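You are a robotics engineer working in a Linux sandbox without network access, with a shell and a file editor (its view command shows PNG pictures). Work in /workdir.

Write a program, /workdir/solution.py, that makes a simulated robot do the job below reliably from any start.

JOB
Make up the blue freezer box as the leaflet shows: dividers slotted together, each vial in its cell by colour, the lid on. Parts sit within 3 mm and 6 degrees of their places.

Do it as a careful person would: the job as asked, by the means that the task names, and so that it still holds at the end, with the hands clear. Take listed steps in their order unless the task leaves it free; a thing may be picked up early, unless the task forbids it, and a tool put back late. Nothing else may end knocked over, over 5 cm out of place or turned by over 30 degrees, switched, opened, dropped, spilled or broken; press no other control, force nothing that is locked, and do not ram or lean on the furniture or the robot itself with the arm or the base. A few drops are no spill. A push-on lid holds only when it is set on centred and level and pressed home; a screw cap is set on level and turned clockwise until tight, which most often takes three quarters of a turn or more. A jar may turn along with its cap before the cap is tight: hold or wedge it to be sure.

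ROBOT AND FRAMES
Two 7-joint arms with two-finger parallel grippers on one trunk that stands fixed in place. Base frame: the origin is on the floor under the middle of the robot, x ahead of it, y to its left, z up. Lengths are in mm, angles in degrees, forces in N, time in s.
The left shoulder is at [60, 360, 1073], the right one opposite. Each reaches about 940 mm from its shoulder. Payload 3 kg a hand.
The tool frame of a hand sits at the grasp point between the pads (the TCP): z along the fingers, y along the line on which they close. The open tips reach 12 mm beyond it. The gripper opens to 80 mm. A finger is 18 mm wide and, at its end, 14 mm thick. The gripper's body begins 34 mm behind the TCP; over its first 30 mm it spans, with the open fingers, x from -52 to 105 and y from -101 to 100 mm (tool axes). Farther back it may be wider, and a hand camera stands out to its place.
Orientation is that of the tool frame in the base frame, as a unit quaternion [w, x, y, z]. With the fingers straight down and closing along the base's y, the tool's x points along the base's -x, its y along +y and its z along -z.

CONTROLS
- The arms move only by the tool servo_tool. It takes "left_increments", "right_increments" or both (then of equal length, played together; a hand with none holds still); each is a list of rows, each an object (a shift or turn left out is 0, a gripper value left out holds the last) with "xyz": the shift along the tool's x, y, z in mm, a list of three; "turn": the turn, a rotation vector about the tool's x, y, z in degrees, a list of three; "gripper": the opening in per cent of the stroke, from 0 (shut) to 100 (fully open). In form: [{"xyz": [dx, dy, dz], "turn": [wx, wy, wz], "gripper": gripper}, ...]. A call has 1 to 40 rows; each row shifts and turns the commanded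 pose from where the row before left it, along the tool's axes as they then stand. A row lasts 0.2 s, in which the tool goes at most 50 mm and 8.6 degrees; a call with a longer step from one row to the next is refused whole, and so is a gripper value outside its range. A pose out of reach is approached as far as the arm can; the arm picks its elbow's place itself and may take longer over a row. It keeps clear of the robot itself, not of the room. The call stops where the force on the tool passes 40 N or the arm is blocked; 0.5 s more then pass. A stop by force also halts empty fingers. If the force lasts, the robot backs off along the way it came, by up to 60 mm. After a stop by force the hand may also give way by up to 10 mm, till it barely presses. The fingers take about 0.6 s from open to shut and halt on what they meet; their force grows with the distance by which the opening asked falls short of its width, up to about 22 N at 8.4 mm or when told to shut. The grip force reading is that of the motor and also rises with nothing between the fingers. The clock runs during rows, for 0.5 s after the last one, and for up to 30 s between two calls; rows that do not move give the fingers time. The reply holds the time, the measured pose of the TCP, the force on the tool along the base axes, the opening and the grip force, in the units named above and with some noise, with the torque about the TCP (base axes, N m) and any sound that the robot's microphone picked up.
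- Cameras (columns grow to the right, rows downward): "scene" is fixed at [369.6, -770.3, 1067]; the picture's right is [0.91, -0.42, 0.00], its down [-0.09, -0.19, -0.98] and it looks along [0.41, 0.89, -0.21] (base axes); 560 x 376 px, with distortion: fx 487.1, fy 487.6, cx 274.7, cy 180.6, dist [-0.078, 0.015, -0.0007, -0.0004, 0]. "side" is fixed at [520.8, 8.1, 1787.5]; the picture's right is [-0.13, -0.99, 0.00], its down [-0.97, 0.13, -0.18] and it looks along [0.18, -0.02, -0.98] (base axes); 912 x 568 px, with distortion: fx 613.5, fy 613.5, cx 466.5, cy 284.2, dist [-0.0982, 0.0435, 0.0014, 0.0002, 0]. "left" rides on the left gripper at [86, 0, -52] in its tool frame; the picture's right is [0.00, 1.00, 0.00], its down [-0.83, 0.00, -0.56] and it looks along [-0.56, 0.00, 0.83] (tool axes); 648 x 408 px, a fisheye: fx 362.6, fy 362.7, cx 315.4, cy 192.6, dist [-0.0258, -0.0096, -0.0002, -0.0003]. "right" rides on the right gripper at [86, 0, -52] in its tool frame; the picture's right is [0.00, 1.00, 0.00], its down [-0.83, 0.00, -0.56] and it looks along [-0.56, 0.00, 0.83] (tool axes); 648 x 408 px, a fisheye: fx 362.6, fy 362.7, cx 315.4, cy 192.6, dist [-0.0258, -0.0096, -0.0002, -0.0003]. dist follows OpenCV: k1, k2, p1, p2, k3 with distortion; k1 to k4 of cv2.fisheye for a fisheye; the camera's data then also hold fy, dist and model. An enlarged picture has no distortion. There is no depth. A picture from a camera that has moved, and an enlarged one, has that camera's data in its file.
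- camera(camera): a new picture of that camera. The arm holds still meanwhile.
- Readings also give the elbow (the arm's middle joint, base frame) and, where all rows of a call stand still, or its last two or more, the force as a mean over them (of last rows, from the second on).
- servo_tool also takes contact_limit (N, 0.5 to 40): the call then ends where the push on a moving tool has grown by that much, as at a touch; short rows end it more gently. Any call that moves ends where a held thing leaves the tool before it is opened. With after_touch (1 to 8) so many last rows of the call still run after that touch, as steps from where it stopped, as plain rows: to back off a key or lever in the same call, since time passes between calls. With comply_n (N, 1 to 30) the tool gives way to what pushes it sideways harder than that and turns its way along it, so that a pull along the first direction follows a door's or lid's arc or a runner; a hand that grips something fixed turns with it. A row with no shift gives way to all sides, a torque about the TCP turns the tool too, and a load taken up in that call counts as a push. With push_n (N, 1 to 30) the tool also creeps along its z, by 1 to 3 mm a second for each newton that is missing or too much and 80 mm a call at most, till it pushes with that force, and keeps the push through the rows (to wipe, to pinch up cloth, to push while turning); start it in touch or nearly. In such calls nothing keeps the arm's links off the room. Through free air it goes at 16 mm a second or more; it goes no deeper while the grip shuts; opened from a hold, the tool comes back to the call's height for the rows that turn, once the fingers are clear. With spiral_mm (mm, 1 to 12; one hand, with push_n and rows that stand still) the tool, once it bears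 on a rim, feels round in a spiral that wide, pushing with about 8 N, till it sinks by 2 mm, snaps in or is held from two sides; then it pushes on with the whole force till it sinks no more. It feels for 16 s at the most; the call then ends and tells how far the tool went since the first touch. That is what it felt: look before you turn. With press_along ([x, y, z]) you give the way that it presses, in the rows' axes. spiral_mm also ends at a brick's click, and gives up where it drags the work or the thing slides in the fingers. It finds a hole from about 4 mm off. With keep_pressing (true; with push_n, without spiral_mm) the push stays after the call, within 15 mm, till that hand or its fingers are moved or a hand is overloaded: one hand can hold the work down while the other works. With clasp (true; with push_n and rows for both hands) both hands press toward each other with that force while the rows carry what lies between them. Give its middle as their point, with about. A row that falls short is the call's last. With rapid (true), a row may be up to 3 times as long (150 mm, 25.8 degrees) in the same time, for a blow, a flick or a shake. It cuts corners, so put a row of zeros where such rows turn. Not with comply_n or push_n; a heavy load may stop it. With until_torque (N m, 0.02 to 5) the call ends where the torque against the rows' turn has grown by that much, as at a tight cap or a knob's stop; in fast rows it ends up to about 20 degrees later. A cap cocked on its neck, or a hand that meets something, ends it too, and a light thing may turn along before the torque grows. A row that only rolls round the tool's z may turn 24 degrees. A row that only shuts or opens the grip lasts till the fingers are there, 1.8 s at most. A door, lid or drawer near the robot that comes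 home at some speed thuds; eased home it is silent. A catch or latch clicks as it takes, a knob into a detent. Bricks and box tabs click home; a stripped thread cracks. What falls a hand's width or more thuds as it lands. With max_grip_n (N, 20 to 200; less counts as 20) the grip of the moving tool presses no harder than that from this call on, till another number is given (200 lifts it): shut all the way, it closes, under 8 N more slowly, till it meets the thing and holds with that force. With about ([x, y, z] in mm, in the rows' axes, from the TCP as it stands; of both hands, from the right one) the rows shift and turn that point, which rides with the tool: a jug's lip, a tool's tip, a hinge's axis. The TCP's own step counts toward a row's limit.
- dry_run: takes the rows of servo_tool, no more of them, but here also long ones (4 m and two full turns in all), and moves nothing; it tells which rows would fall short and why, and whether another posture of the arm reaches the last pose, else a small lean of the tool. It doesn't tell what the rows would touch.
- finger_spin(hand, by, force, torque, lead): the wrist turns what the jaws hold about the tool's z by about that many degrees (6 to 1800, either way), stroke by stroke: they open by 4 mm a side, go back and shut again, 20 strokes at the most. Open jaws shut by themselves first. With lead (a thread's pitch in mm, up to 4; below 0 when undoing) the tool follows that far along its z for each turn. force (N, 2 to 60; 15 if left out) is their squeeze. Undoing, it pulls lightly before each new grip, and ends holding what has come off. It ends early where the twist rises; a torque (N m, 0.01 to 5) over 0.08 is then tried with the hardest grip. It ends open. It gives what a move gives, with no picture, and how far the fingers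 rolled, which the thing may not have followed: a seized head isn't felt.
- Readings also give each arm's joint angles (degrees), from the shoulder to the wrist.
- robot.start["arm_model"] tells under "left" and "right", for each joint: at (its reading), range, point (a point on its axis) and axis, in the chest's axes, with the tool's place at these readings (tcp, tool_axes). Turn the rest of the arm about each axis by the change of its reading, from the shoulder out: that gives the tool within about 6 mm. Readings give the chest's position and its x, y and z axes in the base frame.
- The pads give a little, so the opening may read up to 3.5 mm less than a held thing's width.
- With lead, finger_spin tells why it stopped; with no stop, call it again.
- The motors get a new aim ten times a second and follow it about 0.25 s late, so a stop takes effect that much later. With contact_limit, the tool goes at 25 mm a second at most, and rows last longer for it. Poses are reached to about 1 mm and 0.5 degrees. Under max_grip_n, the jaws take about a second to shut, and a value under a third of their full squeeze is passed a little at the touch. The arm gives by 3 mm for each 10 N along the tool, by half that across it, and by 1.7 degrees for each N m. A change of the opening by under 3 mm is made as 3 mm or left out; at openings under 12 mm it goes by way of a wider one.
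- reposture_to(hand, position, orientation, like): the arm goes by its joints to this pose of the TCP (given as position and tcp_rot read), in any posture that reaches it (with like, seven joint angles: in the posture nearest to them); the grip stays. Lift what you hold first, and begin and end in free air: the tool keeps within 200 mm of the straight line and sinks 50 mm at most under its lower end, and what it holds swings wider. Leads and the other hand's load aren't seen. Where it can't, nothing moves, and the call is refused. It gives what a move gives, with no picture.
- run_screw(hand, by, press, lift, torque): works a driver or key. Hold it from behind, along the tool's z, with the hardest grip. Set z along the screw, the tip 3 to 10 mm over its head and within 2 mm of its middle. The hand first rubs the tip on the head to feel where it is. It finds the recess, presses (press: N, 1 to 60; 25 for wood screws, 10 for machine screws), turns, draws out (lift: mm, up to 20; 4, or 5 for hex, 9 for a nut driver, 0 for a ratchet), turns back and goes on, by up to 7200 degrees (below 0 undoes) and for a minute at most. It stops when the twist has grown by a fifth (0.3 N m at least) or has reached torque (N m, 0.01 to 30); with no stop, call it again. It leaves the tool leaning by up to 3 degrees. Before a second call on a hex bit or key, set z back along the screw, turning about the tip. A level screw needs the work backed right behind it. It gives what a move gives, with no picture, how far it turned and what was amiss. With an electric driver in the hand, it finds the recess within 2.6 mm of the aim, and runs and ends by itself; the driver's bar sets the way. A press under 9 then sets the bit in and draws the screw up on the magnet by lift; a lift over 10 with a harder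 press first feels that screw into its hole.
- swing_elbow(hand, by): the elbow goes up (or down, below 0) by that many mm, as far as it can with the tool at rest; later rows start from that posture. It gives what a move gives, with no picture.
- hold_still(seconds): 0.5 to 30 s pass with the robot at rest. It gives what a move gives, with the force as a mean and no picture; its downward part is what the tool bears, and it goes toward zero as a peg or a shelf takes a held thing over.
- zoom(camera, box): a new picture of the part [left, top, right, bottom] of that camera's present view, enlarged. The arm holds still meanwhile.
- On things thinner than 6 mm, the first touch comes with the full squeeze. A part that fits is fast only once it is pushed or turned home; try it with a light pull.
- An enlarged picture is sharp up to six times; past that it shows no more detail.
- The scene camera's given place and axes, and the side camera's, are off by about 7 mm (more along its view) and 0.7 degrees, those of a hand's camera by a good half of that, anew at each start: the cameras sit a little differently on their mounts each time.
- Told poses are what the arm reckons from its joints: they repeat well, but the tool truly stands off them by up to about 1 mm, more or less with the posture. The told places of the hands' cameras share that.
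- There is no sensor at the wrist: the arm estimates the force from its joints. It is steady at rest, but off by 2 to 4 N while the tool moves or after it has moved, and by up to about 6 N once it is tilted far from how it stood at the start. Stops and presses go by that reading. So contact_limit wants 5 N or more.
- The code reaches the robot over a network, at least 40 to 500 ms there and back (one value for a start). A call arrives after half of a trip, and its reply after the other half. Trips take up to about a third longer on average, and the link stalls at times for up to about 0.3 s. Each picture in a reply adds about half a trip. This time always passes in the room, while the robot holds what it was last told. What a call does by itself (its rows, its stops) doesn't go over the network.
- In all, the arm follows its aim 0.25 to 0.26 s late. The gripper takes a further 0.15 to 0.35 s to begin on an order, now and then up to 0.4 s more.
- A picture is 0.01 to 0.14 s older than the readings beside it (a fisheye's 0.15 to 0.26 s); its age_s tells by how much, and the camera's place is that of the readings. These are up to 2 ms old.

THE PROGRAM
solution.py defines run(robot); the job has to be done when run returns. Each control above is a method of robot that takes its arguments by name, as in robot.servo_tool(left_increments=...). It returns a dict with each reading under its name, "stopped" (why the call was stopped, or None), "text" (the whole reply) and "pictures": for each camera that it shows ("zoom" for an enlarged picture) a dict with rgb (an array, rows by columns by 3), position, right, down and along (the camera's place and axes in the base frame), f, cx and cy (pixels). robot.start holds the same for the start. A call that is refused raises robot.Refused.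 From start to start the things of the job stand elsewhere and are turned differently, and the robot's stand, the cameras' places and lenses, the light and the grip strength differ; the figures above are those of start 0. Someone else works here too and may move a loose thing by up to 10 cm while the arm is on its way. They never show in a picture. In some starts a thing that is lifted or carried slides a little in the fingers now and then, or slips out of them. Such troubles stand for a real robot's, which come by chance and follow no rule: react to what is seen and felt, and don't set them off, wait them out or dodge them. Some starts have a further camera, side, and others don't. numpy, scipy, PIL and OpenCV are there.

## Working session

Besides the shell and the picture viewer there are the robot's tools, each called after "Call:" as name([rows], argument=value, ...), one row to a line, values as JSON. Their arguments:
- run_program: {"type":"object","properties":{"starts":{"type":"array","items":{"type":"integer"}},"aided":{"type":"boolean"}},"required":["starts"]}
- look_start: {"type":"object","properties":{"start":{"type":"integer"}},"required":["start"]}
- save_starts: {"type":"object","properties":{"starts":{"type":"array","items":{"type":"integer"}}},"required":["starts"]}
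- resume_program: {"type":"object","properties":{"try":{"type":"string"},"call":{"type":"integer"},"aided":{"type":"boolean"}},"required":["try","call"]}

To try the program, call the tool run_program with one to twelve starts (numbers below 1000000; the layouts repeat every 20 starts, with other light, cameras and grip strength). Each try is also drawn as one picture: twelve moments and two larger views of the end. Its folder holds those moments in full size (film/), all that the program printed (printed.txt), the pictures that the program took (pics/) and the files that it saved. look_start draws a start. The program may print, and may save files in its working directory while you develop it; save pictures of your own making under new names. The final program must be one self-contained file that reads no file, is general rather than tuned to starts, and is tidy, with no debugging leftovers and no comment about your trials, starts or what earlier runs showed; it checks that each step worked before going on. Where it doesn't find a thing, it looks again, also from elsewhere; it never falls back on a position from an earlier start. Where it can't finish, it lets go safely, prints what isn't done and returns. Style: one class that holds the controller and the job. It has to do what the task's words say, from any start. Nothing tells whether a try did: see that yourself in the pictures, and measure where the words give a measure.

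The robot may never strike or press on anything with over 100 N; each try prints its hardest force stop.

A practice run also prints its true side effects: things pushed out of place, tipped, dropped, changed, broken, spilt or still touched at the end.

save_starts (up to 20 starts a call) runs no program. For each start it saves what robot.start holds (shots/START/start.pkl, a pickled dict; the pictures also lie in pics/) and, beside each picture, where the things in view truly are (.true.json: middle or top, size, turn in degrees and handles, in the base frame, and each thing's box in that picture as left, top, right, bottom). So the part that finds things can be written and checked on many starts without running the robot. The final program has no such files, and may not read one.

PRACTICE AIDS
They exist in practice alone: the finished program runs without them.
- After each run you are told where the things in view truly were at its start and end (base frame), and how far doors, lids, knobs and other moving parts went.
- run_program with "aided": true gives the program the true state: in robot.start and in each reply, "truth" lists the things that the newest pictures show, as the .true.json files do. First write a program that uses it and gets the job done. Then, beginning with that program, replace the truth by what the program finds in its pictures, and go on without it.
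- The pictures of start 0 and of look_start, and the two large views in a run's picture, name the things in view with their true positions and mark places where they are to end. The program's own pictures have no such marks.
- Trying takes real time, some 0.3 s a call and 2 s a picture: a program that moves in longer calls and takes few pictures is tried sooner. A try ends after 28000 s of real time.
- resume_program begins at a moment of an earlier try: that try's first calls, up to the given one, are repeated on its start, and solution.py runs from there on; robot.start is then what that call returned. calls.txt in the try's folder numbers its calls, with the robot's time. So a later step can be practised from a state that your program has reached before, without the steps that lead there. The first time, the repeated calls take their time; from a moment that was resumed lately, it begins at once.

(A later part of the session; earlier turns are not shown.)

```bash
cd /workdir; sed -n 764,822p src/b_job.py; ls runs | tail -30; cat dev/ctx.sh; cat dev/replay.py; cat dev/t33.py; cat dev/t36.py; cat dev/t38.py
```

```text
        back /= norm(back)
        if not self.shows([self.look_at_part(hand, part)], part, np.r_[3 - 2.5 * up, 1 + 2 * up]):
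            self.forget(part)
            raise RuntimeError(f"the {name_of(part)} is not where it was")
        if not self.grip(hand, part, grasp.pose, grasp, back):
            self.forget(part)
            raise RuntimeError(f"the fingers did not get hold of the {name_of(part)}")
        self.move(hand, frame(30 * back) @ self.aims[hand], step=6)

    def release(self, hand):
        self.set_fingers(hand, self.loads.pop(hand).width + PLAY + 0.5)

    def measure_load(self, hand, views, slack):
        """Finds how the part hangs in the fingers: the pads leave it free only in their plane."""
        load = self.loads[hand]
        across = np.abs(load.grasp[:3, 1])
        for free in (slack, 25):
            load.part.pose = self.tool(hand) @ inv(load.grasp)
            spread = np.r_[free - (free - 2.5) * across, 1.5 + free * across]
            if load.part.kind == "vial":
                spread[5] = 0.01
            if fit(views, load.part, self.things, spread) > HANDLING[load.part.kind].shows:
                load.grasp = inv(load.part.pose) @ self.tool(hand)
                return
        raise RuntimeError(f"the {name_of(load.part)} does not show in the fingers")

    def hand_over(self, giver, meeting):
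        """Passes the divider to the other hand, which takes it by another edge."""
        taker, load = OTHER[giver], self.loads[giver]
        self.park(taker)
        self.set_fingers(taker, meeting.grasp.width + PLAY)
        self.travel(giver, meeting.tools[giver])
        self.swing(taker, meeting.tools[taker] @ frame((0, 0, -150)), make_way=False)
        for away, slack in ((90, 8), (55, 4)):
            self.move(taker, load.part.pose @ meeting.pose @ frame((0, 0, -away)))
            self.measure_load(giver, [self.look_at_part(hand, load.part) for hand in HANDS], slack)
        taken = self.grip(taker, load.part, meeting.pose, meeting.grasp, -self.aims[taker][:3, 2])
        if taken and giver in self.loads:
            self.release(giver)
        free = giver if taken else taker
        self.move(free, self.aims[free] @ frame((0, 0, -30)), step=8)
        self.move(free, self.aims[free] @ frame((0, 0, -70)))
        self.park(free, make_way=False)

    def set_down(self, hand, places=()):
        """Puts the held part down at one of these places, else on the bench as it hangs."""
        load = self.loads[hand]
        anywhere = [place for turn in (0, 45, 90, -45)
                    for place in self.free_places(load.part, spin(turn) @ load.part.pose)]
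        put = (self.best_pose(hand, load.part, places, load.grasp, load.width, 4.5)
               or self.best_pose(hand, load.part, anywhere, load.grasp, load.width, 30))
        if put is None:
            raise RuntimeError(f"there is no place to put the {name_of(load.part)} down")
        self.make_room(hand, [put.tool])
        self.travel(hand, raised(put.tool, 45))
        self.servo(hand, raised(put.tool, put.gap - 1), step=3, contact_limit=7)
        self.release(hand)
        load.part.pose = put.tool @ inv(load.grasp)
        self.move(hand, raised(self.aims[hand], 40), step=8)
016_start47
016_start49
016_start50
016_start51
016_start54
016_start58
017_start60
017_start65
017_start66
017_start67
017_start68
017_start69
017_start71
017_start72
017_start73
017_start74
017_start75
017_start76
018_start61
018_start62
018_start63
018_start64
018_start70
018_start74
018_start77
018_start78
018_start79
018_start90
018_start95
018_start98
#!/bin/bash
# ctx.sh RUN BEFORE [N] : lines before each trouble
grep -n -B$2 -E "^(Trying|Giving|Traceback)" runs/$1*/log.txt | cut -c1-190 | head -${3:-80}
"""python3 dev/replay.py RUN [first last [filter]] : replays a run's record through src/, drawing fits between those calls"""
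import sys,pickle,glob,os,numpy as np,cv2
sys.path.insert(0,'/workdir/dev')
def load(run):
    out=[]
    with open(run+'/record.pkl','rb') as f:
        while True:
            try: out.append(pickle.load(f))
            except Exception: break
    return out
class Done(BaseException): pass
class Replay:
    replay=True
    class Refused(Exception): pass
    def __init__(s,run,last=10**9):
        s.rec=load(run); s.start=s.rec[0][2]; s.i=0; s.last=last; s.n=0
        for p in s.start['pictures'].values(): p['rgb']=cv2.imdecode(p['rgb'],1)
        s.pics=[f for f in sorted(glob.glob(run+'/pics/*.png'),key=lambda f:int(os.path.basename(f).split('_')[0])) if not os.path.basename(f).startswith('000')]
    def __getattr__(s,name):
        def call(**a):
            s.i+=1
            if s.i>=len(s.rec) or s.n>=s.last: raise Done()
            n,b,r=s.rec[s.i]
            if n=='refused': raise s.Refused(r['text'])
            if n!=name: print('DIVERGED at',s.i,name,'recorded',n); raise Done()
            s.n+=1
            for p in r['pictures'].values(): p['rgb']=cv2.imread(s.pics.pop(0))[...,::-1].copy()
            return r
        return call
def module(src=None):
    G={'__name__':'sol'}
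    text=open(src).read() if src else ''.join(open('/workdir/src/'+f).read() for f in ('a_core.py','b_job.py','z_dev.py'))
    exec(compile(text,'/workdir/solution.py','exec'),G); return G
def overlay(G,view,it,things,z=2,crop=True,text=''):
    im=(255*(view.rgb/255.)**0.7).astype(np.uint8)[...,::-1].copy()
    m=G['match'](view,it,[o for o in things if o is not it],2)
    P=G['project'](view,G['moved'](it.pose,it.shape.corners))
    lo=np.maximum(P.min(0)-30,0).astype(int); hi=np.minimum(P.max(0)+30,view.size).astype(int)
    if not crop or (hi-lo).min()<20: lo=np.zeros(2,int); hi=view.size
    z=480/(hi-lo).max()
    im=cv2.resize(im[lo[1]:hi[1],lo[0]:hi[0]],None,fx=z,fy=z,interpolation=cv2.INTER_CUBIC)
    if m is not None:
        e=G['moved'](it.pose,m.edges); a=(G['project'](view,e[:,0]*.75+e[:,1]*.25)-lo+.5)*z-.5; b=(G['project'](view,e[:,0]*.25+e[:,1]*.75)-lo+.5)*z-.5
        for i in range(len(a)):
            ok=m.strength[i]>0.3 and abs(m.offset[i])<1
            cv2.line(im,tuple((a[i]*16).astype(int)),tuple((b[i]*16).astype(int)),(0,255,0) if ok else (255,0,255),1,cv2.LINE_AA,4)
    cv2.putText(im,text,(3,14),0,.45,(0,255,255),1,cv2.LINE_AA)
    return im
if __name__=='__main__':
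    from mont import mont
    import re,io,contextlib
    run=glob.glob('/workdir/runs/'+sys.argv[1]+'*')[0]
    first,last=(int(sys.argv[2]),int(sys.argv[3])) if len(sys.argv)>3 else (0,10**9)
    pat=sys.argv[4] if len(sys.argv)>4 else '.'
    G=module(run+'/solution.py' if os.environ.get('OLD') else None); ims=[]
    def hook(views,item,things,q,caller):
        n=G['_LOG'].calls
        if first<=n<=last and re.search(pat,caller+' '+item.kind) and len(ims)<36:
            for v in views: ims.append(overlay(G,v,item,things,crop=not os.environ.get('FULL'),text=f'{n} {caller} {item.kind} {q:.2f}'))
    G['_LOG'].hook=hook
    buf=io.StringIO()
    try:
        with contextlib.redirect_stdout(buf): G['run'](Replay(run,last))
    except Done: pass
    on=first==0
    for l in buf.getvalue().split('\n'):
        m=re.match(r'\s+\[(\d+)\]',l)
        if m: on=int(m.group(1))>=first
        if on and not os.environ.get('QUIET') or 'DIVERGED' in l: print(l)
    if ims:
        c=int(os.environ.get('COLS',4)); mont(ims[:c*8],c,'/tmp/m.png')
"""stray divider candidates with their features -> cache"""
from dv import *
import replay,io,contextlib
G=replay.module(); J=G['FreezerBoxJob']; k=0; out={}
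files=sorted(glob.glob('../runs/015_*/drop*.pkl'))+sorted(glob.glob('../runs/016_*/stock*.pkl'))
for f in files:
    d=pickle.load(open(f,'rb'))
    job=J.__new__(J); job.things=[G['thing'](*t) for t in d['things']]; job.box=job.things[0]; job.bench=d['bench']; job.loads={}
    kinds=[d['kind']] if 'kind' in d else [x for x in DIVIDERS if job.is_missing(x)]
    if not kinds or kinds[0] not in DIVIDERS: continue
    kind=kinds[0]; k+=1
    if k%2!=int(sys.argv[1]): continue
    V=thaw(d['views']); place=d['where']; half=SHAPES[kind].solids[0,1,0],20
    C=[]
    for tag,feat,roll,sway in (('flat',brightness,0,70),('up',brightness,90,20),('cool',coolness,90,20)):
        for r,face in enumerate(face_guesses(V,half,feat,frame((*place[:2],job.bench+30),(roll,0,0)),(130,130,30,90,35,sway),8)):
            C+=[(tag,r,face@frame(turn=(flip,0,0))@frame((0,0,-20))) for flip in (90,-90)]
    C+=[('hold',0,pose@frame((x,0,z))) for x in (-10,0,10) for z in (2,12) for pose in job.holders(kind)]
    C+=[('seat',0,job.box.pose@s.pose@frame((x,0,z))) for x in (-10,0,10) for z in (2,12) for s in G['SEATS'] if s.kind==kind]
    R=[]
    for tag,r,pose in C:
        it=thing(kind,pose)
        if job.is_vacant(it) and job.covered(V,it):
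            q=fit(V,it,job.things,(5,4,5,10,5,5))
            if q>0.55 and job.is_vacant(it): R.append((tag,r,q,it.pose))
    out[f]=(kind,R)
    pickle.dump(out,open(f'/tmp/cand{sys.argv[1]}.pkl','wb'))
print('done',len(out))
"""ranking of cached stray candidates"""
from dv import *
import replay
G=replay.module(); J=G['FreezerBoxJob']
C={**pickle.load(open('/tmp/cand0.pkl','rb')),**pickle.load(open('/tmp/cand1.pkl','rb'))}
for f,(kind,R) in sorted(C.items()):
    d=pickle.load(open(f,'rb')); V=thaw(d['views']); 
    job=J.__new__(J); job.things=[G['thing'](*t) for t in d['things']]; job.box=job.things[0]; job.bench=d['bench']; job.loads={}
    T=[t for t in d['truth'] if 'divider' in t['name'] and 'board' not in t['name']]
    best={}
    for tag,r,q,pose in R:
        if tag=='cool': continue
        it=thing(kind,pose); c=moved(pose,(0,0,20))
        if tag in('hold','seat') and norm((c-d['where'])[:2])>135: continue
        e=min([norm(c-t['centre']) for t in T if t['name']==kind]+[999]); eo=min([norm(c-t['centre']) for t in T if t['name']!=kind]+[999])
        lab='good' if e<4 else 'near' if e<30 else 'other' if eo<30 else 'bad'
        n=sum(len(visible_edges(v,it,job.things)) for v in V)/len(it.shape.edges)
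        if not job.has_room(it): lab='X'+lab
        s=q+0.03*n
        if s>best.get(lab,(0,))[0]: best[lab]=(s,tag,n,e)
    line=f[12:-4].replace('start','').replace('drop','d').replace('stock','s')+' '+kind[0]
    for lab in('good','Xgood','near','other','bad'):
        if lab in best and ('good' in lab or best[lab][0]>0.68):
            s,tag,n,e=best[lab]; line+=f' | {lab} {s:.2f} {tag} e{e:.0f} n{n:.1f}'
    print(line)
"""top-edge whiteness of held dividers vs empty holders"""
from replay import *
import io,contextlib
out=[]
for run in sorted(glob.glob('/workdir/runs/01[67]_*'))[int(sys.argv[1])::2]:
    log=open(run+'/log.txt').read().split('\n')
    calls=[int(l.split('[')[1].split(']')[0]) for l in log if 'fit find_held' in l]
    last=max([c for c in calls if c<280])
    G=module(run+'/solution.py')
    def hook(views,item,things,q,caller):
        if caller!='find_held_dividers': return
        T=[t for ts in G['_LOG'].truth for t in ts if t['name']==item.kind]
        c=G['moved'](item.pose,(0,0,20)); e=min([np.linalg.norm(c-t['centre']) for t in T]+[99])
        half=item.shape.solids[0,1,0]; tabs=22.5*np.arange(-(half//22.5),half//22.5+1)
        P=G['moved'](item.pose,[(x+d,0,40) for x in tabs for d in (-4,0,4)]); r=[]
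        for v in views:
            px=G['project'](v,P); keep=G['inside'](v,px)&~G['hidden'](v,P,[t for t in things if t is not item])
            if keep.any():
                w=G['sample'](v.rgb,px[keep][None])[0].min(-1).astype(float)
                r.append((np.median(w),np.median(w)/np.percentile(v.rgb.min(-1),90),np.median(w)/np.median(v.rgb.min(-1))))
        out.append((run[-11:],G['_LOG'].calls,q,e,np.array(r)))
    G['_LOG'].hook=hook; G['_LOG'].dump=None
    try:
        with contextlib.redirect_stdout(io.StringIO()): G['run'](Replay(run,last+1))
    except Done: pass
    pickle.dump(out,open(f'/tmp/top{sys.argv[1]}.pkl','wb'))
```

```bash
cd /workdir; dev/ctx.sh 018_start79 14 40; grep -n UNKNOWN runs/018_start79/log.txt | head; ls runs/018_start79 | head -30
```

```text
448-   [404] t=527.5 servo left [718.8, 145.7, 824.5] w 16.2 F [-0.8, -0.1, 0.1] {'contact_limit': 10} 
449-   [405] t=528.5 servo left [718.2, 145.3, 821.7] w 16.2 F [-0.4, 0.5, 2.6] {'contact_limit': 10} 
450-   [406] t=529.7 servo left [718.1, 145.1, 820.2] w 28.1 F [-0.5, 0.0, -0.2]  
451-   [407] t=531.6 servo left [717.6, 145.1, 900.9] w 28.1 F [-0.7, 0.7, -0.9]  
452-   [410] fit follow_box  box n=2 q=0.77 at [718.09 100.55 763.59] yaw -90.0 lean 0.0 d [-0.25 -0.01 -0.12] [-0.01  0.01  0.1 ]
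453-   [410] fit look_at_box  box n=1 q=0.83 at [717.78 100.64 763.44] yaw -90.0 lean 0.0 d [-0.09 -0.3  -0.15] [-0.01 -0.   -0.03]
454-   [410] fit look_at_box  box n=1 q=0.95 at [718.42 100.69 763.4 ] yaw -90.0 lean 0.0 d [-0.12  0.34 -0.18] [-0.02  0.03 -0.08]
455-   [410] fit set_in yellow vial n=2 q=0.69 at [718.94 146.16 763.43] yaw -30.0 lean 0.5 d [ 0.02  0.94 -0.16] [ 0.03 -0.47  0.  ]
456-   [411] t=535.7 repos right [430.2, -414.3, 1071.6] w 79.9 F [-1.3, 0.9, -0.3]  
457-   [412] t=536.5 servo left [717.6, 144.9, 928.8] w 28.1 F [-0.4, -0.3, -1.9]  
458-   [413] t=537.5 servo left [717.6, 144.7, 929.3] w 28.1 F [-0.5, 0.2, -1.2]  
459-   [414] t=539.0 repos left [605.1, -151.2, 931.2] w 28.1 F [-1.9, 0.2, -0.8]  
460-   [415] t=540.4 servo left [605.4, -150.8, 861.0] w 28.1 F [0.6, 0.5, 0.2]  
461-   [417] fit pick yellow vial n=1 q=0.40 at [ 608.33 -151.21  751.  ] yaw -49.4 lean 1.6 d [0.17 0.3  0.07] [-0.95  0.62  0.  ]
462:Trying again: the yellow vial is not where it was.
calls.txt
end.pkl
film
film.png
log.txt
pics
printed.txt
record.pkl
solution.py
stock431.pkl
```

```bash
cd /workdir; dev/ctx.sh 018_start98 75 90 | grep -v "fit look_at_box\|fit follow" | cut -c1-170
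```

```text
277-   [250] t=414.4 servo left [817.4, 16.0, 928.6] w 12.7 F [1.5, 0.4, 1.1]  
278-   [251] t=415.6 servo left [817.4, 15.9, 928.4] w 12.7 F [1.6, 0.4, 0.8]  
279-   [252] t=418.6 repos left [816.3, 235.5, 929.9] w 12.7 F [0.8, 0.1, 0.9]  
280-   [253] t=420.2 servo left [816.5, 234.2, 860.3] w 12.7 F [0.4, 0.8, 2.6]  
281-   [255] fit pick  short divider n=1 q=0.97 at [815.49 235.59 750.45] yaw -62.2 lean 0.4 d [-0.22  0.41 -0.  ] [ 0.19  0.01 -0.22]
282-   [256] t=423.3 servo left [816.7, 235.7, 811.5] w 12.7 F [-0.7, 1.3, 1.6]  
283-   [257] t=425.9 servo left [816.5, 235.8, 791.8] w 12.7 F [0.3, 0.6, 2.1] {'contact_limit': 10} 
284-   [258] t=427.5 servo left [816.3, 235.7, 791.8] w 1.6 F [0.4, 0.8, 2.2]  
285-   [259] t=429.3 servo left [816.1, 235.7, 821.9] w 1.6 F [0.8, -0.9, 2.3]  
286-   [260] t=430.8 servo left [816.5, 235.9, 880.9] w 1.6 F [1.0, 0.6, 0.1]  
287-   [261] t=433.8 servo left [819.1, 85.1, 880.6] w 1.6 F [0.9, 1.4, 2.2]  
288-   [262] t=434.8 servo left [819.4, 85.6, 868.5] w 1.6 F [-0.3, -1.3, 2.7]  
289-   [263] t=436.4 repos right [693.6, -96.1, 958.9] w 80.0 F [0.8, -1.9, 1.3]  
293-   [266] fit measure_load  short divider n=2 q=0.86 at [818.75  87.35 827.16] yaw 0.4 lean 0.2 d [ 0.17  1.58 -0.28] [0.16 0.18 0.41]
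294-   [267] t=440.0 servo left [818.1, 82.5, 868.0] w 1.6 F [-0.2, -0.4, 2.4]  
298-   [270] fit measure_load  short divider n=2 q=0.88 at [817.49  84.63 827.29] yaw -0.1 lean 0.2 d [-0.18 -0.04  0.23] [-0.04 -0.02 -0.04]
299-   [271] t=444.4 servo left [818.3, 82.0, 853.3] w 1.6 F [0.2, -1.0, 2.8] {'contact_limit': 12} 
303-   [274] fit measure_load  short divider n=2 q=0.92 at [817.64  84.   812.43] yaw -0.0 lean 0.2 d [-0.01 -0.16 -0.16] [ 0.05 -0.12  0.04]
304-   [275] t=448.3 servo left [818.0, 82.1, 850.3] w 1.6 F [0.2, -1.2, 2.8] {'contact_limit': 10} 
305-   [276] t=449.5 servo left [817.9, 82.2, 848.0] w 1.6 F [-0.4, -0.7, 2.9] {'contact_limit': 10} 
306-   [277] t=450.7 servo left [818.4, 82.5, 845.8] w 1.6 F [-1.1, 0.2, 2.7] {'contact_limit': 10} 
307-   [278] t=452.1 servo left [818.6, 82.7, 840.5] w 1.6 F [-0.8, 0.6, 3.3] {'contact_limit': 10} 
308-   [279] t=453.3 servo left [818.5, 82.5, 838.3] w 1.6 F [-0.4, 0.4, 2.9] {'contact_limit': 10} 
309-   [280] t=454.5 servo left [817.2, 82.1, 835.7] w 1.6 F [0.4, -0.2, 2.1] {'contact_limit': 10} 
310-   [281] t=456.5 servo left [818.6, 82.4, 831.1] w 1.6 F [-0.6, -0.5, 3.2] {'contact_limit': 10} stopped in row 5 (left hand): the force on the tool changed by as muc
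311-   [283] t=459.6 servo left [817.7, 83.2, 852.8] w 1.6 F [1.5, 0.2, -0.5]  
312-   [284] t=460.6 servo left [817.9, 82.7, 852.8] w 1.6 F [1.8, 0.2, -0.2]  
316-   [287] fit measure_load  short divider n=2 q=0.91 at [817.31  84.31 811.76] yaw -0.1 lean 0.2 d [ 0.04 -0.18  0.24] [0.2  0.07 0.04]
317-   [288] t=464.5 servo left [816.7, 82.5, 849.6] w 1.6 F [2.1, 0.3, 1.8] {'contact_limit': 10} 
318-   [289] t=465.7 servo left [817.3, 82.4, 846.7] w 1.6 F [2.0, 0.2, 1.4] {'contact_limit': 10} 
319-   [290] t=466.9 servo left [817.4, 82.5, 844.8] w 1.6 F [1.9, 0.6, 2.3] {'contact_limit': 10} 
320-   [291] t=468.3 servo left [817.5, 81.7, 839.1] w 1.6 F [1.2, 0.6, 3.4] {'contact_limit': 10} 
321-   [292] t=469.5 servo left [817.5, 81.8, 837.1] w 1.6 F [0.0, 1.0, 3.2] {'contact_limit': 10} 
322-   [293] t=470.7 servo left [818.3, 82.1, 834.4] w 1.6 F [-0.6, 0.8, 2.3] {'contact_limit': 10} 
323-   [294] t=472.4 servo left [818.3, 81.8, 833.3] w 1.6 F [-1.7, 0.2, 2.1] {'contact_limit': 10} stopped in row 5 (left hand): the force on the tool changed by as much
324-   [296] t=475.5 servo left [817.9, 82.0, 853.0] w 1.6 F [0.0, -0.6, 0.6]  
325-   [297] t=476.5 servo left [817.5, 83.0, 852.5] w 1.6 F [-0.5, -1.0, 1.6]  
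329-   [300] fit measure_load  short divider n=2 q=0.93 at [817.17  84.25 811.88] yaw -0.0 lean 0.4 d [ 0.21  0.18 -0.08] [-0.1  -0.01 -0.05]
330-   [301] t=480.4 servo left [817.8, 82.8, 849.9] w 1.6 F [-0.4, -0.4, 3.3] {'contact_limit': 13} 
331-   [302] t=481.6 servo left [818.9, 82.2, 847.3] w 1.6 F [-0.7, 0.3, 3.2] {'contact_limit': 13} 
332-   [303] t=482.8 servo left [818.5, 82.2, 844.6] w 1.6 F [-0.2, -0.2, 3.7] {'contact_limit': 13} 
333-   [304] t=484.2 servo left [817.4, 81.8, 839.7] w 1.6 F [-0.1, -0.5, 3.5] {'contact_limit': 13} 
334-   [305] t=485.4 servo left [818.6, 82.3, 836.9] w 1.6 F [-0.6, -0.9, 3.2] {'contact_limit': 13} 
335-   [306] t=486.6 servo left [818.7, 82.5, 834.9] w 1.6 F [-0.1, -0.5, 2.9] {'contact_limit': 13} 
336-   [307] t=488.4 servo left [817.4, 82.0, 830.9] w 1.6 F [-4.0, 2.2, 14.4] {'contact_limit': 13} 
337-   [308] t=490.0 servo left [817.3, 81.6, 831.2] w 1.6 F [1.5, 0.5, 5.1] {'contact_limit': 13} stopped in row 4 (left hand): the force on the tool changed by as much 
338-   [310] t=493.1 servo left [817.7, 82.5, 850.8] w 1.6 F [1.4, 0.0, -0.3]  
339-   [311] t=494.1 servo left [817.8, 82.5, 850.9] w 1.6 F [1.2, -0.1, -0.3]  
343-   [314] fit measure_load  short divider n=2 q=0.92 at [817.39  83.93 810.28] yaw -0.1 lean 0.3 d [ 0.11 -0.36  0.19] [-0.02  0.01  0.13]
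344-   [315] t=497.9 servo left [817.6, 83.4, 848.1] w 1.6 F [1.3, -0.1, 1.2] {'contact_limit': 16} 
345-   [316] t=499.1 servo left [817.7, 83.4, 845.2] w 1.6 F [1.3, 0.1, 1.7] {'contact_limit': 16} 
346-   [317] t=500.3 servo left [817.9, 82.7, 843.0] w 1.6 F [0.6, 0.5, 2.4] {'contact_limit': 16} 
347-   [318] t=501.7 servo left [817.1, 82.3, 838.0] w 1.6 F [0.4, 1.3, 1.9] {'contact_limit': 16} 
348-   [319] t=502.9 servo left [818.1, 83.0, 835.5] w 1.6 F [-0.1, 0.8, 1.3] {'contact_limit': 16} 
349-   [320] t=504.1 servo left [817.5, 82.7, 833.5] w 1.6 F [0.7, 0.4, 0.8] {'contact_limit': 16} 
350-   [321] t=506.2 servo left [817.5, 82.1, 830.9] w 1.6 F [0.2, 0.7, 2.2] {'contact_limit': 16} stopped in row 5 (left hand): the force on the tool changed by as much 
351-   [323] t=509.3 servo left [817.9, 82.7, 851.8] w 1.6 F [0.1, 0.4, -0.8]  
352:Trying again: the short divider sticks above its seat.
```

```bash
cd /workdir; sed -n '352,440p' runs/018_start98/log.txt | grep -v "fit look_at_box" | cut -c1-175 | head -70
```

```text
Trying again: the short divider sticks above its seat.
   [324] t=510.6 servo left [817.6, 83.4, 879.7] w 1.6 F [-0.5, -0.2, -0.3]  
   [325] t=518.4 servo left [427.3, 412.4, 1067.1] w 1.6 F [0.6, -0.5, 1.3]  
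   [326] t=519.4 servo left [430.3, 413.8, 1070.5] w 1.6 F [-1.3, 0.7, 0.9]  
   [327] t=522.0 repos right [796.5, -76.5, 971.1] w 80.0 F [-0.4, 0.9, -1.3]  
   [330] t=526.2 repos right [703.6, -10.4, 972.0] w 80.0 F [2.0, 0.7, -0.4]  
   [333] t=529.5 repos right [690.9, 26.3, 971.6] w 80.0 F [0.4, -2.1, -1.2]  
   [336] t=533.1 repos right [699.4, 103.1, 971.3] w 80.0 F [1.4, -0.5, -1.1]  
   [338] fit find_box  box n=4 q=0.67 at [818.19  49.75 761.78] yaw -89.8 lean 0.4 d [-1.01  0.77 24.43] [-0.35 -0.22 -7.15]
   [338] fit follow_box  box n=4 q=0.65 at [817.63  49.8  763.09] yaw -89.7 lean 0.0 d [ 0.44  0.08 -0.13] [-0.  -0.   0.2]
   [338] fit follow_box  box n=4 q=0.65 at [817.35  49.64 763.08] yaw -89.7 lean 0.4 d [ 0.11 -0.84 -0.15] [-0.   -0.    0.04]
   [338] fit take_stock  divider board n=4 q=0.79 at [801.02 281.41 740.29] yaw -61.9 lean 0.0 d [-0.93 -0.71 -0.16] [0.01 0.02 0.06]
   [338] fit take_stock  vial board n=4 q=0.78 at [ 796.5  -181.09  740.51] yaw -90.0 lean 0.0 d [ 1.13 -0.65 -0.03] [-0.   -0.02 -0.24]
   [338] fit take_stock yellow vial n=4 q=0.81 at [ 731.22 -162.18  750.92] yaw 0.0 lean 1.1 d [-0.61 -1.7   0.34] [ 0.06 -0.66 -0.  ]
   [338] fit take_stock purple vial n=4 q=0.80 at [ 768.88 -141.71  750.16] yaw -0.0 lean 0.4 d [-0.71 -2.01 -0.28] [-0.66  0.47  0.  ]
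   [338] fit take_stock purple vial n=4 q=0.78 at [ 731.27 -202.69  750.27] yaw 0.0 lean 1.1 d [-0.67 -1.79 -0.04] [ 0.07  0.04 -0.  ]
   [338] fit take_stock yellow vial n=4 q=0.84 at [ 769.49 -222.41  750.83] yaw 0.0 lean 0.9 d [-0.83 -1.61  0.49] [-0.23 -0.41 -0.  ]
   [338] fit take_stock green vial n=4 q=0.79 at [ 687.09 -224.84  741.02] yaw 0.0 lean 1.4 d [-0.48 -1.32 -0.02] [-0.94 -0.07 -0.  ]
   [338] fit take_stock red vial n=4 q=0.78 at [ 769.02 -182.56  750.03] yaw 0.0 lean 1.1 d [-0.56 -1.7   0.04] [ 0.7  -0.39 -0.  ]
   [338] fit take_stock red vial n=4 q=0.77 at [ 730.8  -121.07  750.04] yaw -0.0 lean 0.3 d [-0.41 -2.12 -0.03] [-0.17 -0.04 -0.  ]
   [338] fit take_stock blue lid n=4 q=0.70 at [ 861.65 -163.91  750.04] yaw -81.4 lean 0.9 d [ 1.84 -1.14  0.58] [ 0.64 -0.77  0.43]
   [339] t=541.7 repos right [429.2, -413.3, 1071.2] w 80.0 F [2.5, 0.0, -1.0]  
   [340] t=549.1 servo left [818.2, 82.9, 880.2] w 1.6 F [0.4, -0.2, 3.1]  
   [341] t=550.3 servo left [817.8, 82.6, 867.4] w 1.6 F [0.8, -0.1, 2.4]  
   [342] t=552.8 repos right [692.6, -98.3, 959.1] w 80.0 F [1.2, -0.5, 0.4]  
   [345] fit follow_box  box n=2 q=0.75 at [817.47  49.67 763.4 ] yaw -89.9 lean 0.0 d [-0.04  0.13  0.33] [-0.01 -0.01 -0.18]
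   [345] fit measure_load  short divider n=2 q=0.86 at [816.9   83.96 826.71] yaw 0.3 lean 0.3 d [-0.4  -0.08  0.04] [-0.05 -0.02 -0.06]
   [346] t=556.8 servo left [818.8, 83.2, 852.3] w 1.6 F [0.0, 0.5, 2.9] {'contact_limit': 12} 
   [349] fit follow_box  box n=2 q=0.80 at [817.47  49.64 763.53] yaw -89.9 lean 0.0 d [0.02 0.   0.13] [-0.01 -0.    0.04]
   [349] fit measure_load  short divider n=2 q=0.92 at [817.53  84.41 811.98] yaw 0.4 lean 0.3 d [-0.36 -0.08  0.07] [0.06 0.02 0.04]
   [350] t=560.6 servo left [818.5, 83.1, 848.8] w 1.6 F [0.2, 0.4, 2.4] {'contact_limit': 10} 
   [351] t=561.8 servo left [818.7, 82.0, 846.6] w 1.6 F [-0.1, 1.0, 2.6] {'contact_limit': 10} 
   [352] t=563.0 servo left [818.7, 82.5, 844.1] w 1.6 F [0.7, 0.6, 2.7] {'contact_limit': 10} 
   [353] t=564.4 servo left [818.5, 82.3, 839.1] w 1.6 F [1.0, 0.5, 2.3] {'contact_limit': 10} 
   [354] t=565.6 servo left [818.8, 82.0, 836.7] w 1.6 F [0.9, 0.9, 2.3] {'contact_limit': 10} 
   [355] t=566.8 servo left [818.1, 82.9, 833.8] w 1.6 F [0.6, 1.1, 2.3] {'contact_limit': 10} 
   [356] t=568.6 servo left [818.1, 82.6, 822.0] w 1.6 F [0.3, 1.5, 3.6] {'contact_limit': 10} 
   [357] t=569.8 servo left [818.6, 81.8, 818.6] w 1.6 F [0.0, 2.7, 3.7] {'contact_limit': 10} 
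   [358] t=571.2 servo left [818.6, 81.9, 818.3] w 12.7 F [0.0, 0.9, 2.7]  
   [359] t=573.0 servo left [818.1, 82.0, 866.5] w 12.7 F [0.4, 0.2, 0.7]  
   [362] fit follow_box  box n=2 q=0.80 at [817.25  49.26 763.69] yaw -89.9 lean 0.0 d [ 0.39 -0.22  0.16] [-0.01 -0.   -0.04]
   [362] fit set_in  short divider n=2 q=0.96 at [817.39  83.32 763.58] yaw 0.1 lean 0.5 d [ 0.12  0.06 -0.11] [ 0.47 -0.12  0.01]
   [363] t=580.0 repos right [429.1, -414.0, 1071.8] w 80.0 F [1.4, 0.9, -0.1]  
   [364] t=581.2 servo left [818.3, 82.1, 928.6] w 12.7 F [-0.3, 0.1, 1.7]  
   [365] t=582.8 servo left [818.5, 82.1, 929.5] w 27.6 F [-0.3, -0.2, 1.9]  
   [366] t=584.5 repos left [730.9, -121.7, 930.3] w 27.6 F [0.8, 1.1, 2.8]  
   [367] t=586.1 servo left [731.1, -121.6, 860.7] w 27.6 F [1.1, 0.4, 4.4]  
   [369] fit pick red vial n=1 q=0.72 at [ 732.33 -120.11  750.1 ] yaw -42.8 lean 0.6 d [0.32 1.47 0.05] [ 0.29 -0.16  0.  ]
   [370] t=589.1 servo left [733.0, -121.1, 830.9] w 27.6 F [0.6, -0.3, 3.5]  
   [371] t=591.5 servo left [732.9, -121.2, 810.1] w 27.6 F [0.5, 1.1, 4.7] {'contact_limit': 10} 
   [372] t=593.1 servo left [732.9, -121.1, 810.1] w 16.1 F [0.6, 1.1, 4.7]  
   [373] t=595.1 servo left [732.4, -120.9, 839.8] w 16.1 F [0.0, 1.1, 0.9]  
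   [374] t=596.7 servo left [732.3, -120.9, 909.2] w 16.1 F [1.6, 1.0, -0.1]  
   [375] t=599.9 servo left [840.4, 70.5, 910.2] w 16.1 F [-0.3, 0.2, 1.2]  
   [376] t=600.9 servo left [840.1, 71.2, 905.4] w 16.1 F [-0.3, 0.5, 2.2]  
   [377] t=603.4 repos right [691.8, -98.4, 959.8] w 80.0 F [0.4, -0.7, 2.6]  
   [380] fit follow_box  box n=2 q=0.63 at [817.56  49.44 763.65] yaw -90.1 lean 0.0 d [-0.18  0.31 -0.03] [ 0.   -0.   -0.14]
   [380] fit measure_load red vial n=2 q=0.80 at [838.15  71.94 848.13] yaw -14.7 lean 0.5 d [-1.35  0.47  2.93] [-0.54  0.11  0.  ]
   [381] t=607.0 servo left [841.8, 70.5, 901.8] w 16.1 F [0.3, -0.2, 2.2]  
   [384] fit follow_box  box n=2 q=0.58 at [816.35  49.6  763.59] yaw -89.9 lean 0.0 d [-0.16 -1.21 -0.06] [ 0.   -0.    0.15]
   [384] fit measure_load red vial n=2 q=0.79 at [838.5   72.14 844.62] yaw -15.2 lean 0.2 d [-1.71 -0.06 -0.02] [ 0.05 -0.09  0.  ]
   [385] t=611.7 servo left [842.3, 70.6, 869.5] w 16.1 F [-0.4, -0.9, 2.1] {'contact_limit': 12} 
   [388] fit follow_box  box n=2 q=0.64 at [816.7   49.59 763.55] yaw -89.9 lean 0.0 d [ 0.01  0.35 -0.05] [-0. -0.  0.]
   [388] fit measure_load red vial n=2 q=0.87 at [839.28  72.02 811.74] yaw -15.3 lean 0.1 d [ 0.39  0.11 -0.38] [-0.16 -0.01  0.  ]
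   [389] t=615.5 servo left [842.1, 70.6, 867.3] w 16.1 F [-0.6, 0.1, 2.1] {'contact_limit': 10} 
   [390] t=616.7 servo left [842.2, 70.4, 864.7] w 16.1 F [-0.7, 0.1, 2.2] {'contact_limit': 10} 
   [391] t=617.9 servo left [841.9, 70.3, 862.0] w 16.1 F [-0.5, -0.1, 1.7] {'contact_limit': 10} 
   [392] t=621.7 servo left [842.9, 71.3, 825.8] w 16.1 F [1.3, 0.6, 2.6] {'contact_limit': 10} 
   [393] t=623.1 servo left [842.6, 70.5, 822.2] w 16.1 F [0.4, 1.9, 1.9] {'contact_limit': 10} 
   [394] t=624.5 servo left [842.0, 70.6, 821.9] w 28.2 F [0.2, 0.8, 1.6]  
```

```bash
cd /workdir; OLD=1 QUIET=1 COLS=4 python3 dev/replay.py 018_start98 287 314 measure_load; python3 - <<'E'
import cv2
im=cv2.imread('/tmp/m.png'); print(im.shape)
E
```

```text
(960, 1920, 3)
```

View /tmp/m.png

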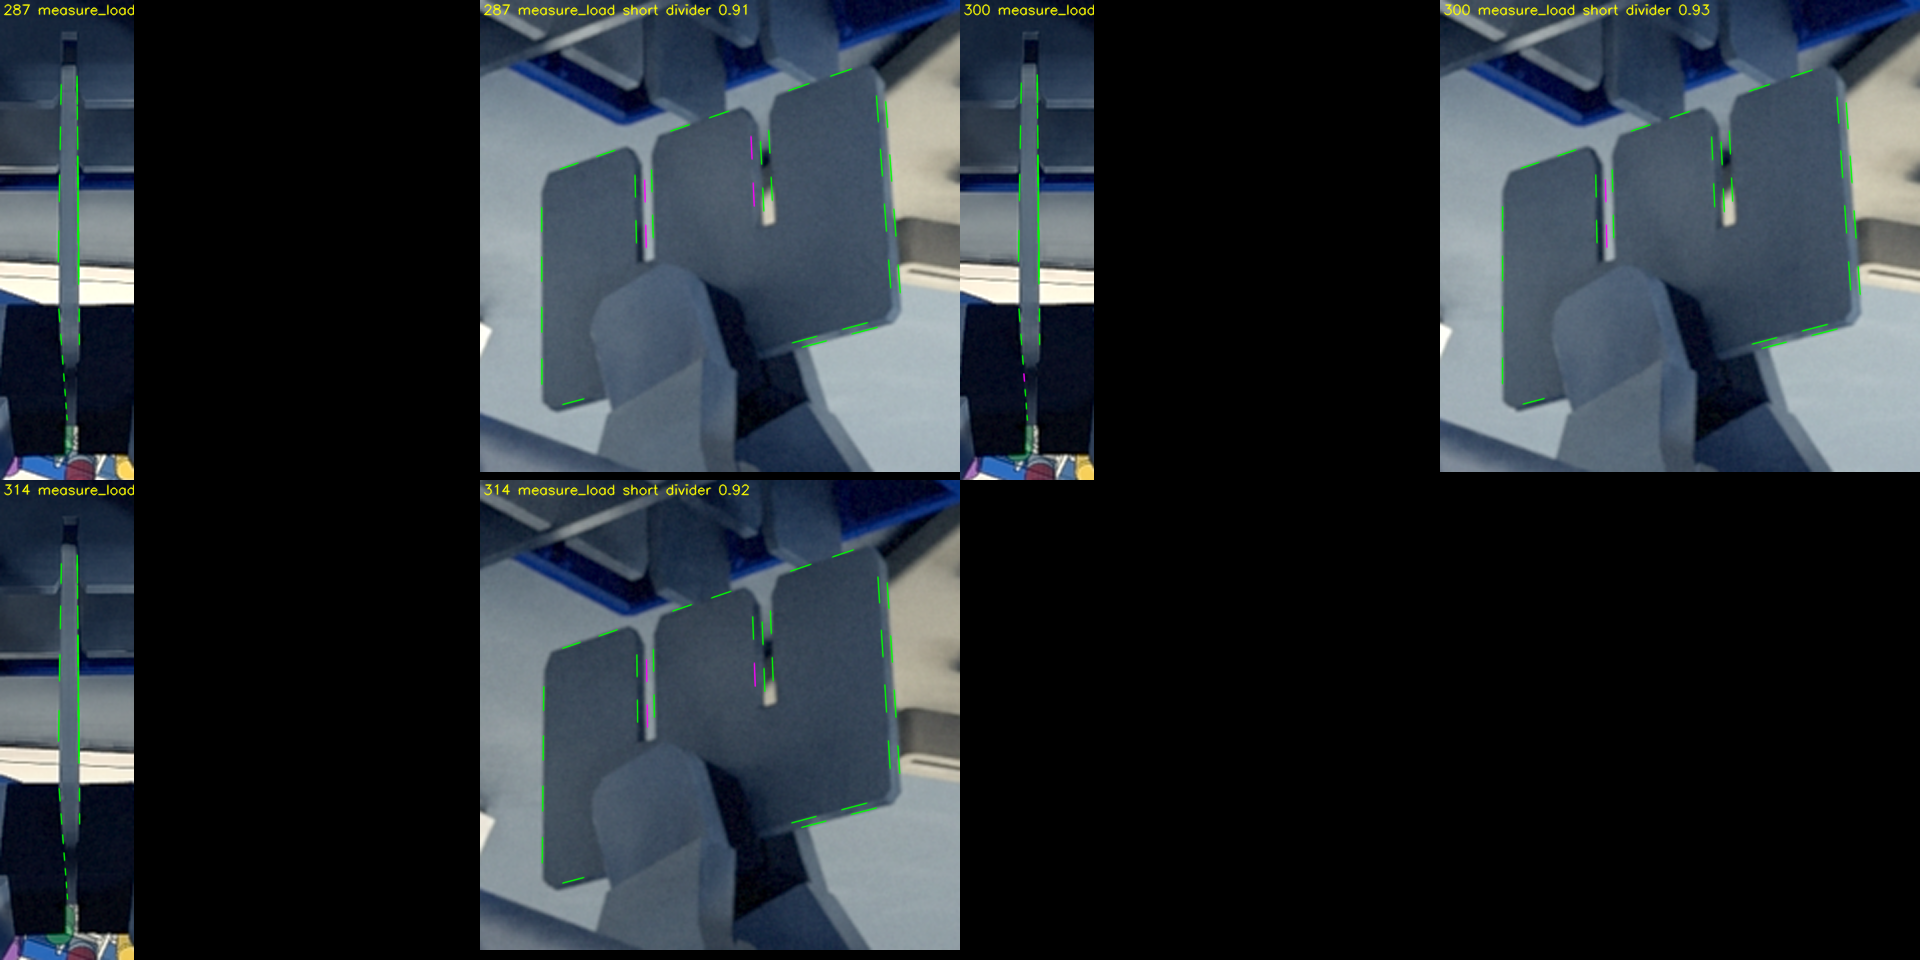

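```bash
cd /workdir; dev/ctx.sh 018_start70 100 120 | grep -v "fit look_at_box" | cut -c1-165 | tail -62; grep -c "stopped in row" runs/01[78]*/log.txt
```

```text
548-   [505] t=698.5 servo left [796.9, 172.1, 869.2] w 15.7 F [-2.2, -0.6, -0.3] {'contact_limit': 10} 
549-   [506] t=699.5 servo left [797.3, 171.8, 866.4] w 15.7 F [-1.9, -0.7, -0.4] {'contact_limit': 10} 
550-   [507] t=700.5 servo left [796.2, 171.9, 863.4] w 15.7 F [-1.8, -1.3, 0.6] {'contact_limit': 10} 
551-   [508] t=703.8 servo left [796.2, 171.9, 833.0] w 15.7 F [-0.8, -1.3, 0.3] {'contact_limit': 10} 
552-   [509] t=704.8 servo left [796.6, 171.1, 828.8] w 15.7 F [-1.6, -1.0, 0.6] {'contact_limit': 10} 
553-   [510] t=706.2 servo left [796.6, 171.1, 828.8] w 28.0 F [-1.4, -1.3, 0.8]  
554-   [511] t=708.2 servo left [796.4, 170.6, 904.3] w 28.0 F [0.2, -1.7, -2.4]  
555-   [514] fit follow_box  box n=2 q=0.78 at [818.5  150.44 762.32] yaw -90.1 lean 0.0 d [-0.2   0.2  -0.28] [-0.01  0.    0.03]
558-   [514] fit set_in purple vial n=2 q=0.71 at [794.96 171.72 762.22] yaw -90.1 lean 1.3 d [ 0.46 -0.16 -0.12] [-0.96 -0.85 -0.  ]
559-   [515] t=713.8 repos right [429.7, -414.6, 1071.4] w 79.8 F [-1.1, 0.8, 2.4]  
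560-   [516] t=714.6 servo left [796.1, 171.4, 930.7] w 28.0 F [-0.4, -1.1, -1.8]  
561-   [517] t=715.7 servo left [796.3, 171.1, 931.1] w 28.0 F [-1.2, -0.5, -1.0]  
562-   [518] t=718.1 repos left [787.9, -59.5, 931.1] w 28.0 F [-1.8, -0.8, -2.1]  
563-   [519] t=719.7 servo left [788.1, -59.0, 860.5] w 28.0 F [-3.5, -1.7, -2.8]  
564-   [521] fit pick red vial n=1 q=0.73 at [789.8  -58.97 749.93] yaw -37.0 lean 0.7 d [0.48 1.14 0.14] [ 0.61 -0.16  0.  ]
565-   [522] t=722.1 servo left [789.7, -58.3, 830.5] w 28.0 F [-3.3, -1.5, -1.5]  
566-   [523] t=724.5 servo left [789.3, -58.7, 810.7] w 28.0 F [-0.6, -0.4, -1.8] {'contact_limit': 10} 
567-   [524] t=725.9 servo left [789.3, -58.7, 810.7] w 16.1 F [-0.5, -0.3, -1.5]  
568-   [525] t=727.5 servo left [789.0, -57.9, 840.3] w 16.1 F [-2.5, -1.0, -2.5]  
569-   [526] t=729.0 servo left [788.7, -58.1, 910.9] w 16.1 F [-3.1, -0.5, -2.5]  
570-   [527] t=731.7 servo left [795.3, 128.4, 910.5] w 16.1 F [-1.5, -1.8, 0.0]  
571-   [528] t=732.5 servo left [795.6, 128.1, 905.5] w 16.1 F [-2.7, -0.7, 1.8]  
572-   [529] t=735.5 repos right [784.8, -40.6, 958.7] w 79.8 F [-1.3, -2.1, 1.6]  
573-   [532] fit follow_box  box n=2 q=0.83 at [818.34 149.79 762.05] yaw -90.1 lean 0.0 d [ 0.65 -0.17 -0.27] [ 0.   -0.   -0.03]
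576-   [532] fit measure_load red vial n=2 q=0.86 at [793.38 126.94 845.61] yaw -0.1 lean 0.9 d [-1.52 -0.57  0.92] [-0.7   0.56 -0.  ]
577-   [533] t=739.5 servo left [796.5, 128.4, 871.3] w 16.1 F [-0.7, 0.0, -1.5] {'contact_limit': 12} 
578-   [536] fit follow_box  box n=2 q=0.80 at [818.31 149.49 762.3 ] yaw -90.1 lean 0.0 d [ 0.29 -0.02  0.26] [-0.01 -0.   -0.  ]
581-   [536] fit measure_load red vial n=2 q=0.85 at [794.85 127.34 811.38] yaw -0.1 lean 0.2 d [ 0.07 -0.62 -0.1 ] [ 0.23 -0.14  0.  ]
582-   [537] t=742.5 servo left [796.9, 128.7, 867.7] w 16.1 F [-1.8, -1.0, -0.8] {'contact_limit': 10} 
583-   [538] t=743.5 servo left [797.0, 128.7, 865.6] w 16.1 F [-1.0, -1.3, 0.3] {'contact_limit': 10} 
584-   [539] t=744.6 servo left [797.1, 128.6, 863.4] w 16.1 F [-1.7, -1.7, 0.1] {'contact_limit': 10} 
585-   [540] t=747.8 servo left [798.0, 128.5, 831.7] w 16.1 F [-5.0, -1.1, -0.2] {'contact_limit': 10} 
586-   [541] t=748.8 servo left [797.1, 128.2, 831.0] w 16.1 F [-5.6, -0.9, 3.6] {'contact_limit': 10} 
587-   [542] t=750.8 servo left [796.9, 128.0, 868.1] w 16.1 F [-2.1, -0.3, -1.8]  
588-   [543] t=751.7 servo left [797.0, 129.1, 871.4] w 16.1 F [-2.8, -0.9, -1.9]  
589-   [546] fit follow_box  box n=2 q=0.83 at [818.32 149.4  762.39] yaw -90.2 lean 0.0 d [0.09 0.01 0.09] [-0.01  0.   -0.01]
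592-   [546] fit measure_load red vial n=2 q=0.87 at [795.32 127.89 811.5 ] yaw 0.0 lean 0.3 d [-0.05 -0.09  0.12] [0.29 0.11 0.  ]
593-   [547] t=754.6 servo left [797.0, 129.0, 868.3] w 16.1 F [-3.9, -1.1, -0.1] {'contact_limit': 10} 
594-   [548] t=755.7 servo left [797.0, 128.8, 865.9] w 16.1 F [-4.2, -0.6, 1.4] {'contact_limit': 10} 
595-   [549] t=756.7 servo left [797.1, 128.6, 862.9] w 16.1 F [-4.0, -0.7, 1.6] {'contact_limit': 10} 
596-   [550] t=759.9 servo left [797.4, 128.2, 831.5] w 16.1 F [-2.3, -0.8, 1.1] {'contact_limit': 10} 
597-   [551] t=761.0 servo left [798.0, 127.9, 830.7] w 16.1 F [-3.9, -0.4, 5.0] {'contact_limit': 10} 
598-   [552] t=763.0 servo left [797.5, 128.3, 868.1] w 16.1 F [-2.4, -2.1, -2.8]  
599-   [553] t=763.8 servo left [797.5, 128.5, 870.6] w 16.1 F [-2.5, -1.6, -2.5]  
600-   [556] fit follow_box  box n=2 q=0.78 at [818.41 149.34 762.41] yaw -90.1 lean 0.0 d [0.06 0.09 0.02] [-0.01  0.    0.02]
603-   [556] fit measure_load red vial n=2 q=0.85 at [795.68 126.92 810.71] yaw -0.0 lean 0.3 d [-0.04 -0.01  0.  ] [ 0.04  0.1  -0.  ]
604-   [557] t=766.8 servo left [797.4, 128.7, 868.0] w 16.1 F [-3.3, -0.8, -1.2] {'contact_limit': 13} 
605-   [558] t=767.8 servo left [797.3, 128.9, 865.4] w 16.1 F [-3.5, -0.1, -0.3] {'contact_limit': 13} 
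606-   [559] t=768.8 servo left [797.2, 128.4, 862.7] w 16.1 F [-2.8, 0.2, -0.3] {'contact_limit': 13} 
607-   [560] t=772.1 servo left [797.9, 128.2, 831.0] w 16.1 F [-3.3, 0.1, 0.1] {'contact_limit': 13} 
608-   [561] t=773.1 servo left [798.2, 128.0, 830.9] w 16.1 F [-4.3, 0.5, 4.6] {'contact_limit': 13} 
609-   [562] t=775.1 servo left [797.4, 128.8, 868.0] w 16.1 F [-3.1, -1.7, -2.9]  
610-   [563] t=775.9 servo left [797.4, 128.6, 870.4] w 16.1 F [-3.2, -1.0, -3.6]  
611-   [566] fit follow_box  box n=2 q=0.80 at [818.48 149.29 762.41] yaw -90.1 lean 0.0 d [ 0.05  0.08 -0.  ] [-0.01  0.    0.  ]
614-   [566] fit measure_load red vial n=2 q=0.83 at [795.77 127.34 810.61] yaw -0.0 lean 0.2 d [ 0.14 -0.03  0.2 ] [ 0.25 -0.05  0.  ]
615-   [567] t=779.0 servo left [797.5, 128.6, 867.5] w 16.1 F [-3.6, -0.2, -1.6] {'contact_limit': 16} 
616-   [568] t=780.0 servo left [797.3, 128.5, 865.1] w 16.1 F [-3.7, 0.2, -0.2] {'contact_limit': 16} 
617-   [569] t=781.0 servo left [797.5, 128.5, 862.2] w 16.1 F [-4.0, -0.5, 0.5] {'contact_limit': 16} 
618-   [570] t=784.2 servo left [797.4, 128.1, 832.3] w 16.1 F [-1.1, 0.0, 0.7] {'contact_limit': 16} 
619-   [571] t=785.3 servo left [797.3, 128.6, 830.7] w 16.1 F [-2.2, 0.0, 2.5] {'contact_limit': 16} 
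620-   [572] t=787.3 servo left [796.9, 128.6, 868.0] w 16.1 F [-1.5, 0.0, -2.2]  
621:Trying again: the red vial sticks above its seat.
runs/017_start60/log.txt:2
runs/017_start65/log.txt:5
runs/017_start66/log.txt:2
runs/017_start67/log.txt:0
runs/017_start68/log.txt:1
runs/017_start69/log.txt:4
runs/017_start71/log.txt:2
runs/017_start72/log.txt:2
runs/017_start73/log.txt:2
runs/017_start74/log.txt:0
runs/017_start75/log.txt:2
runs/017_start76/log.txt:0
runs/018_start61/log.txt:3
runs/018_start62/log.txt:1
runs/018_start63/log.txt:6
runs/018_start64/log.txt:0
runs/018_start70/log.txt:3
runs/018_start74/log.txt:0
runs/018_start77/log.txt:1
runs/018_start78/log.txt:2
runs/018_start79/log.txt:0
runs/018_start90/log.txt:0
runs/018_start95/log.txt:2
runs/018_start98/log.txt:4
```

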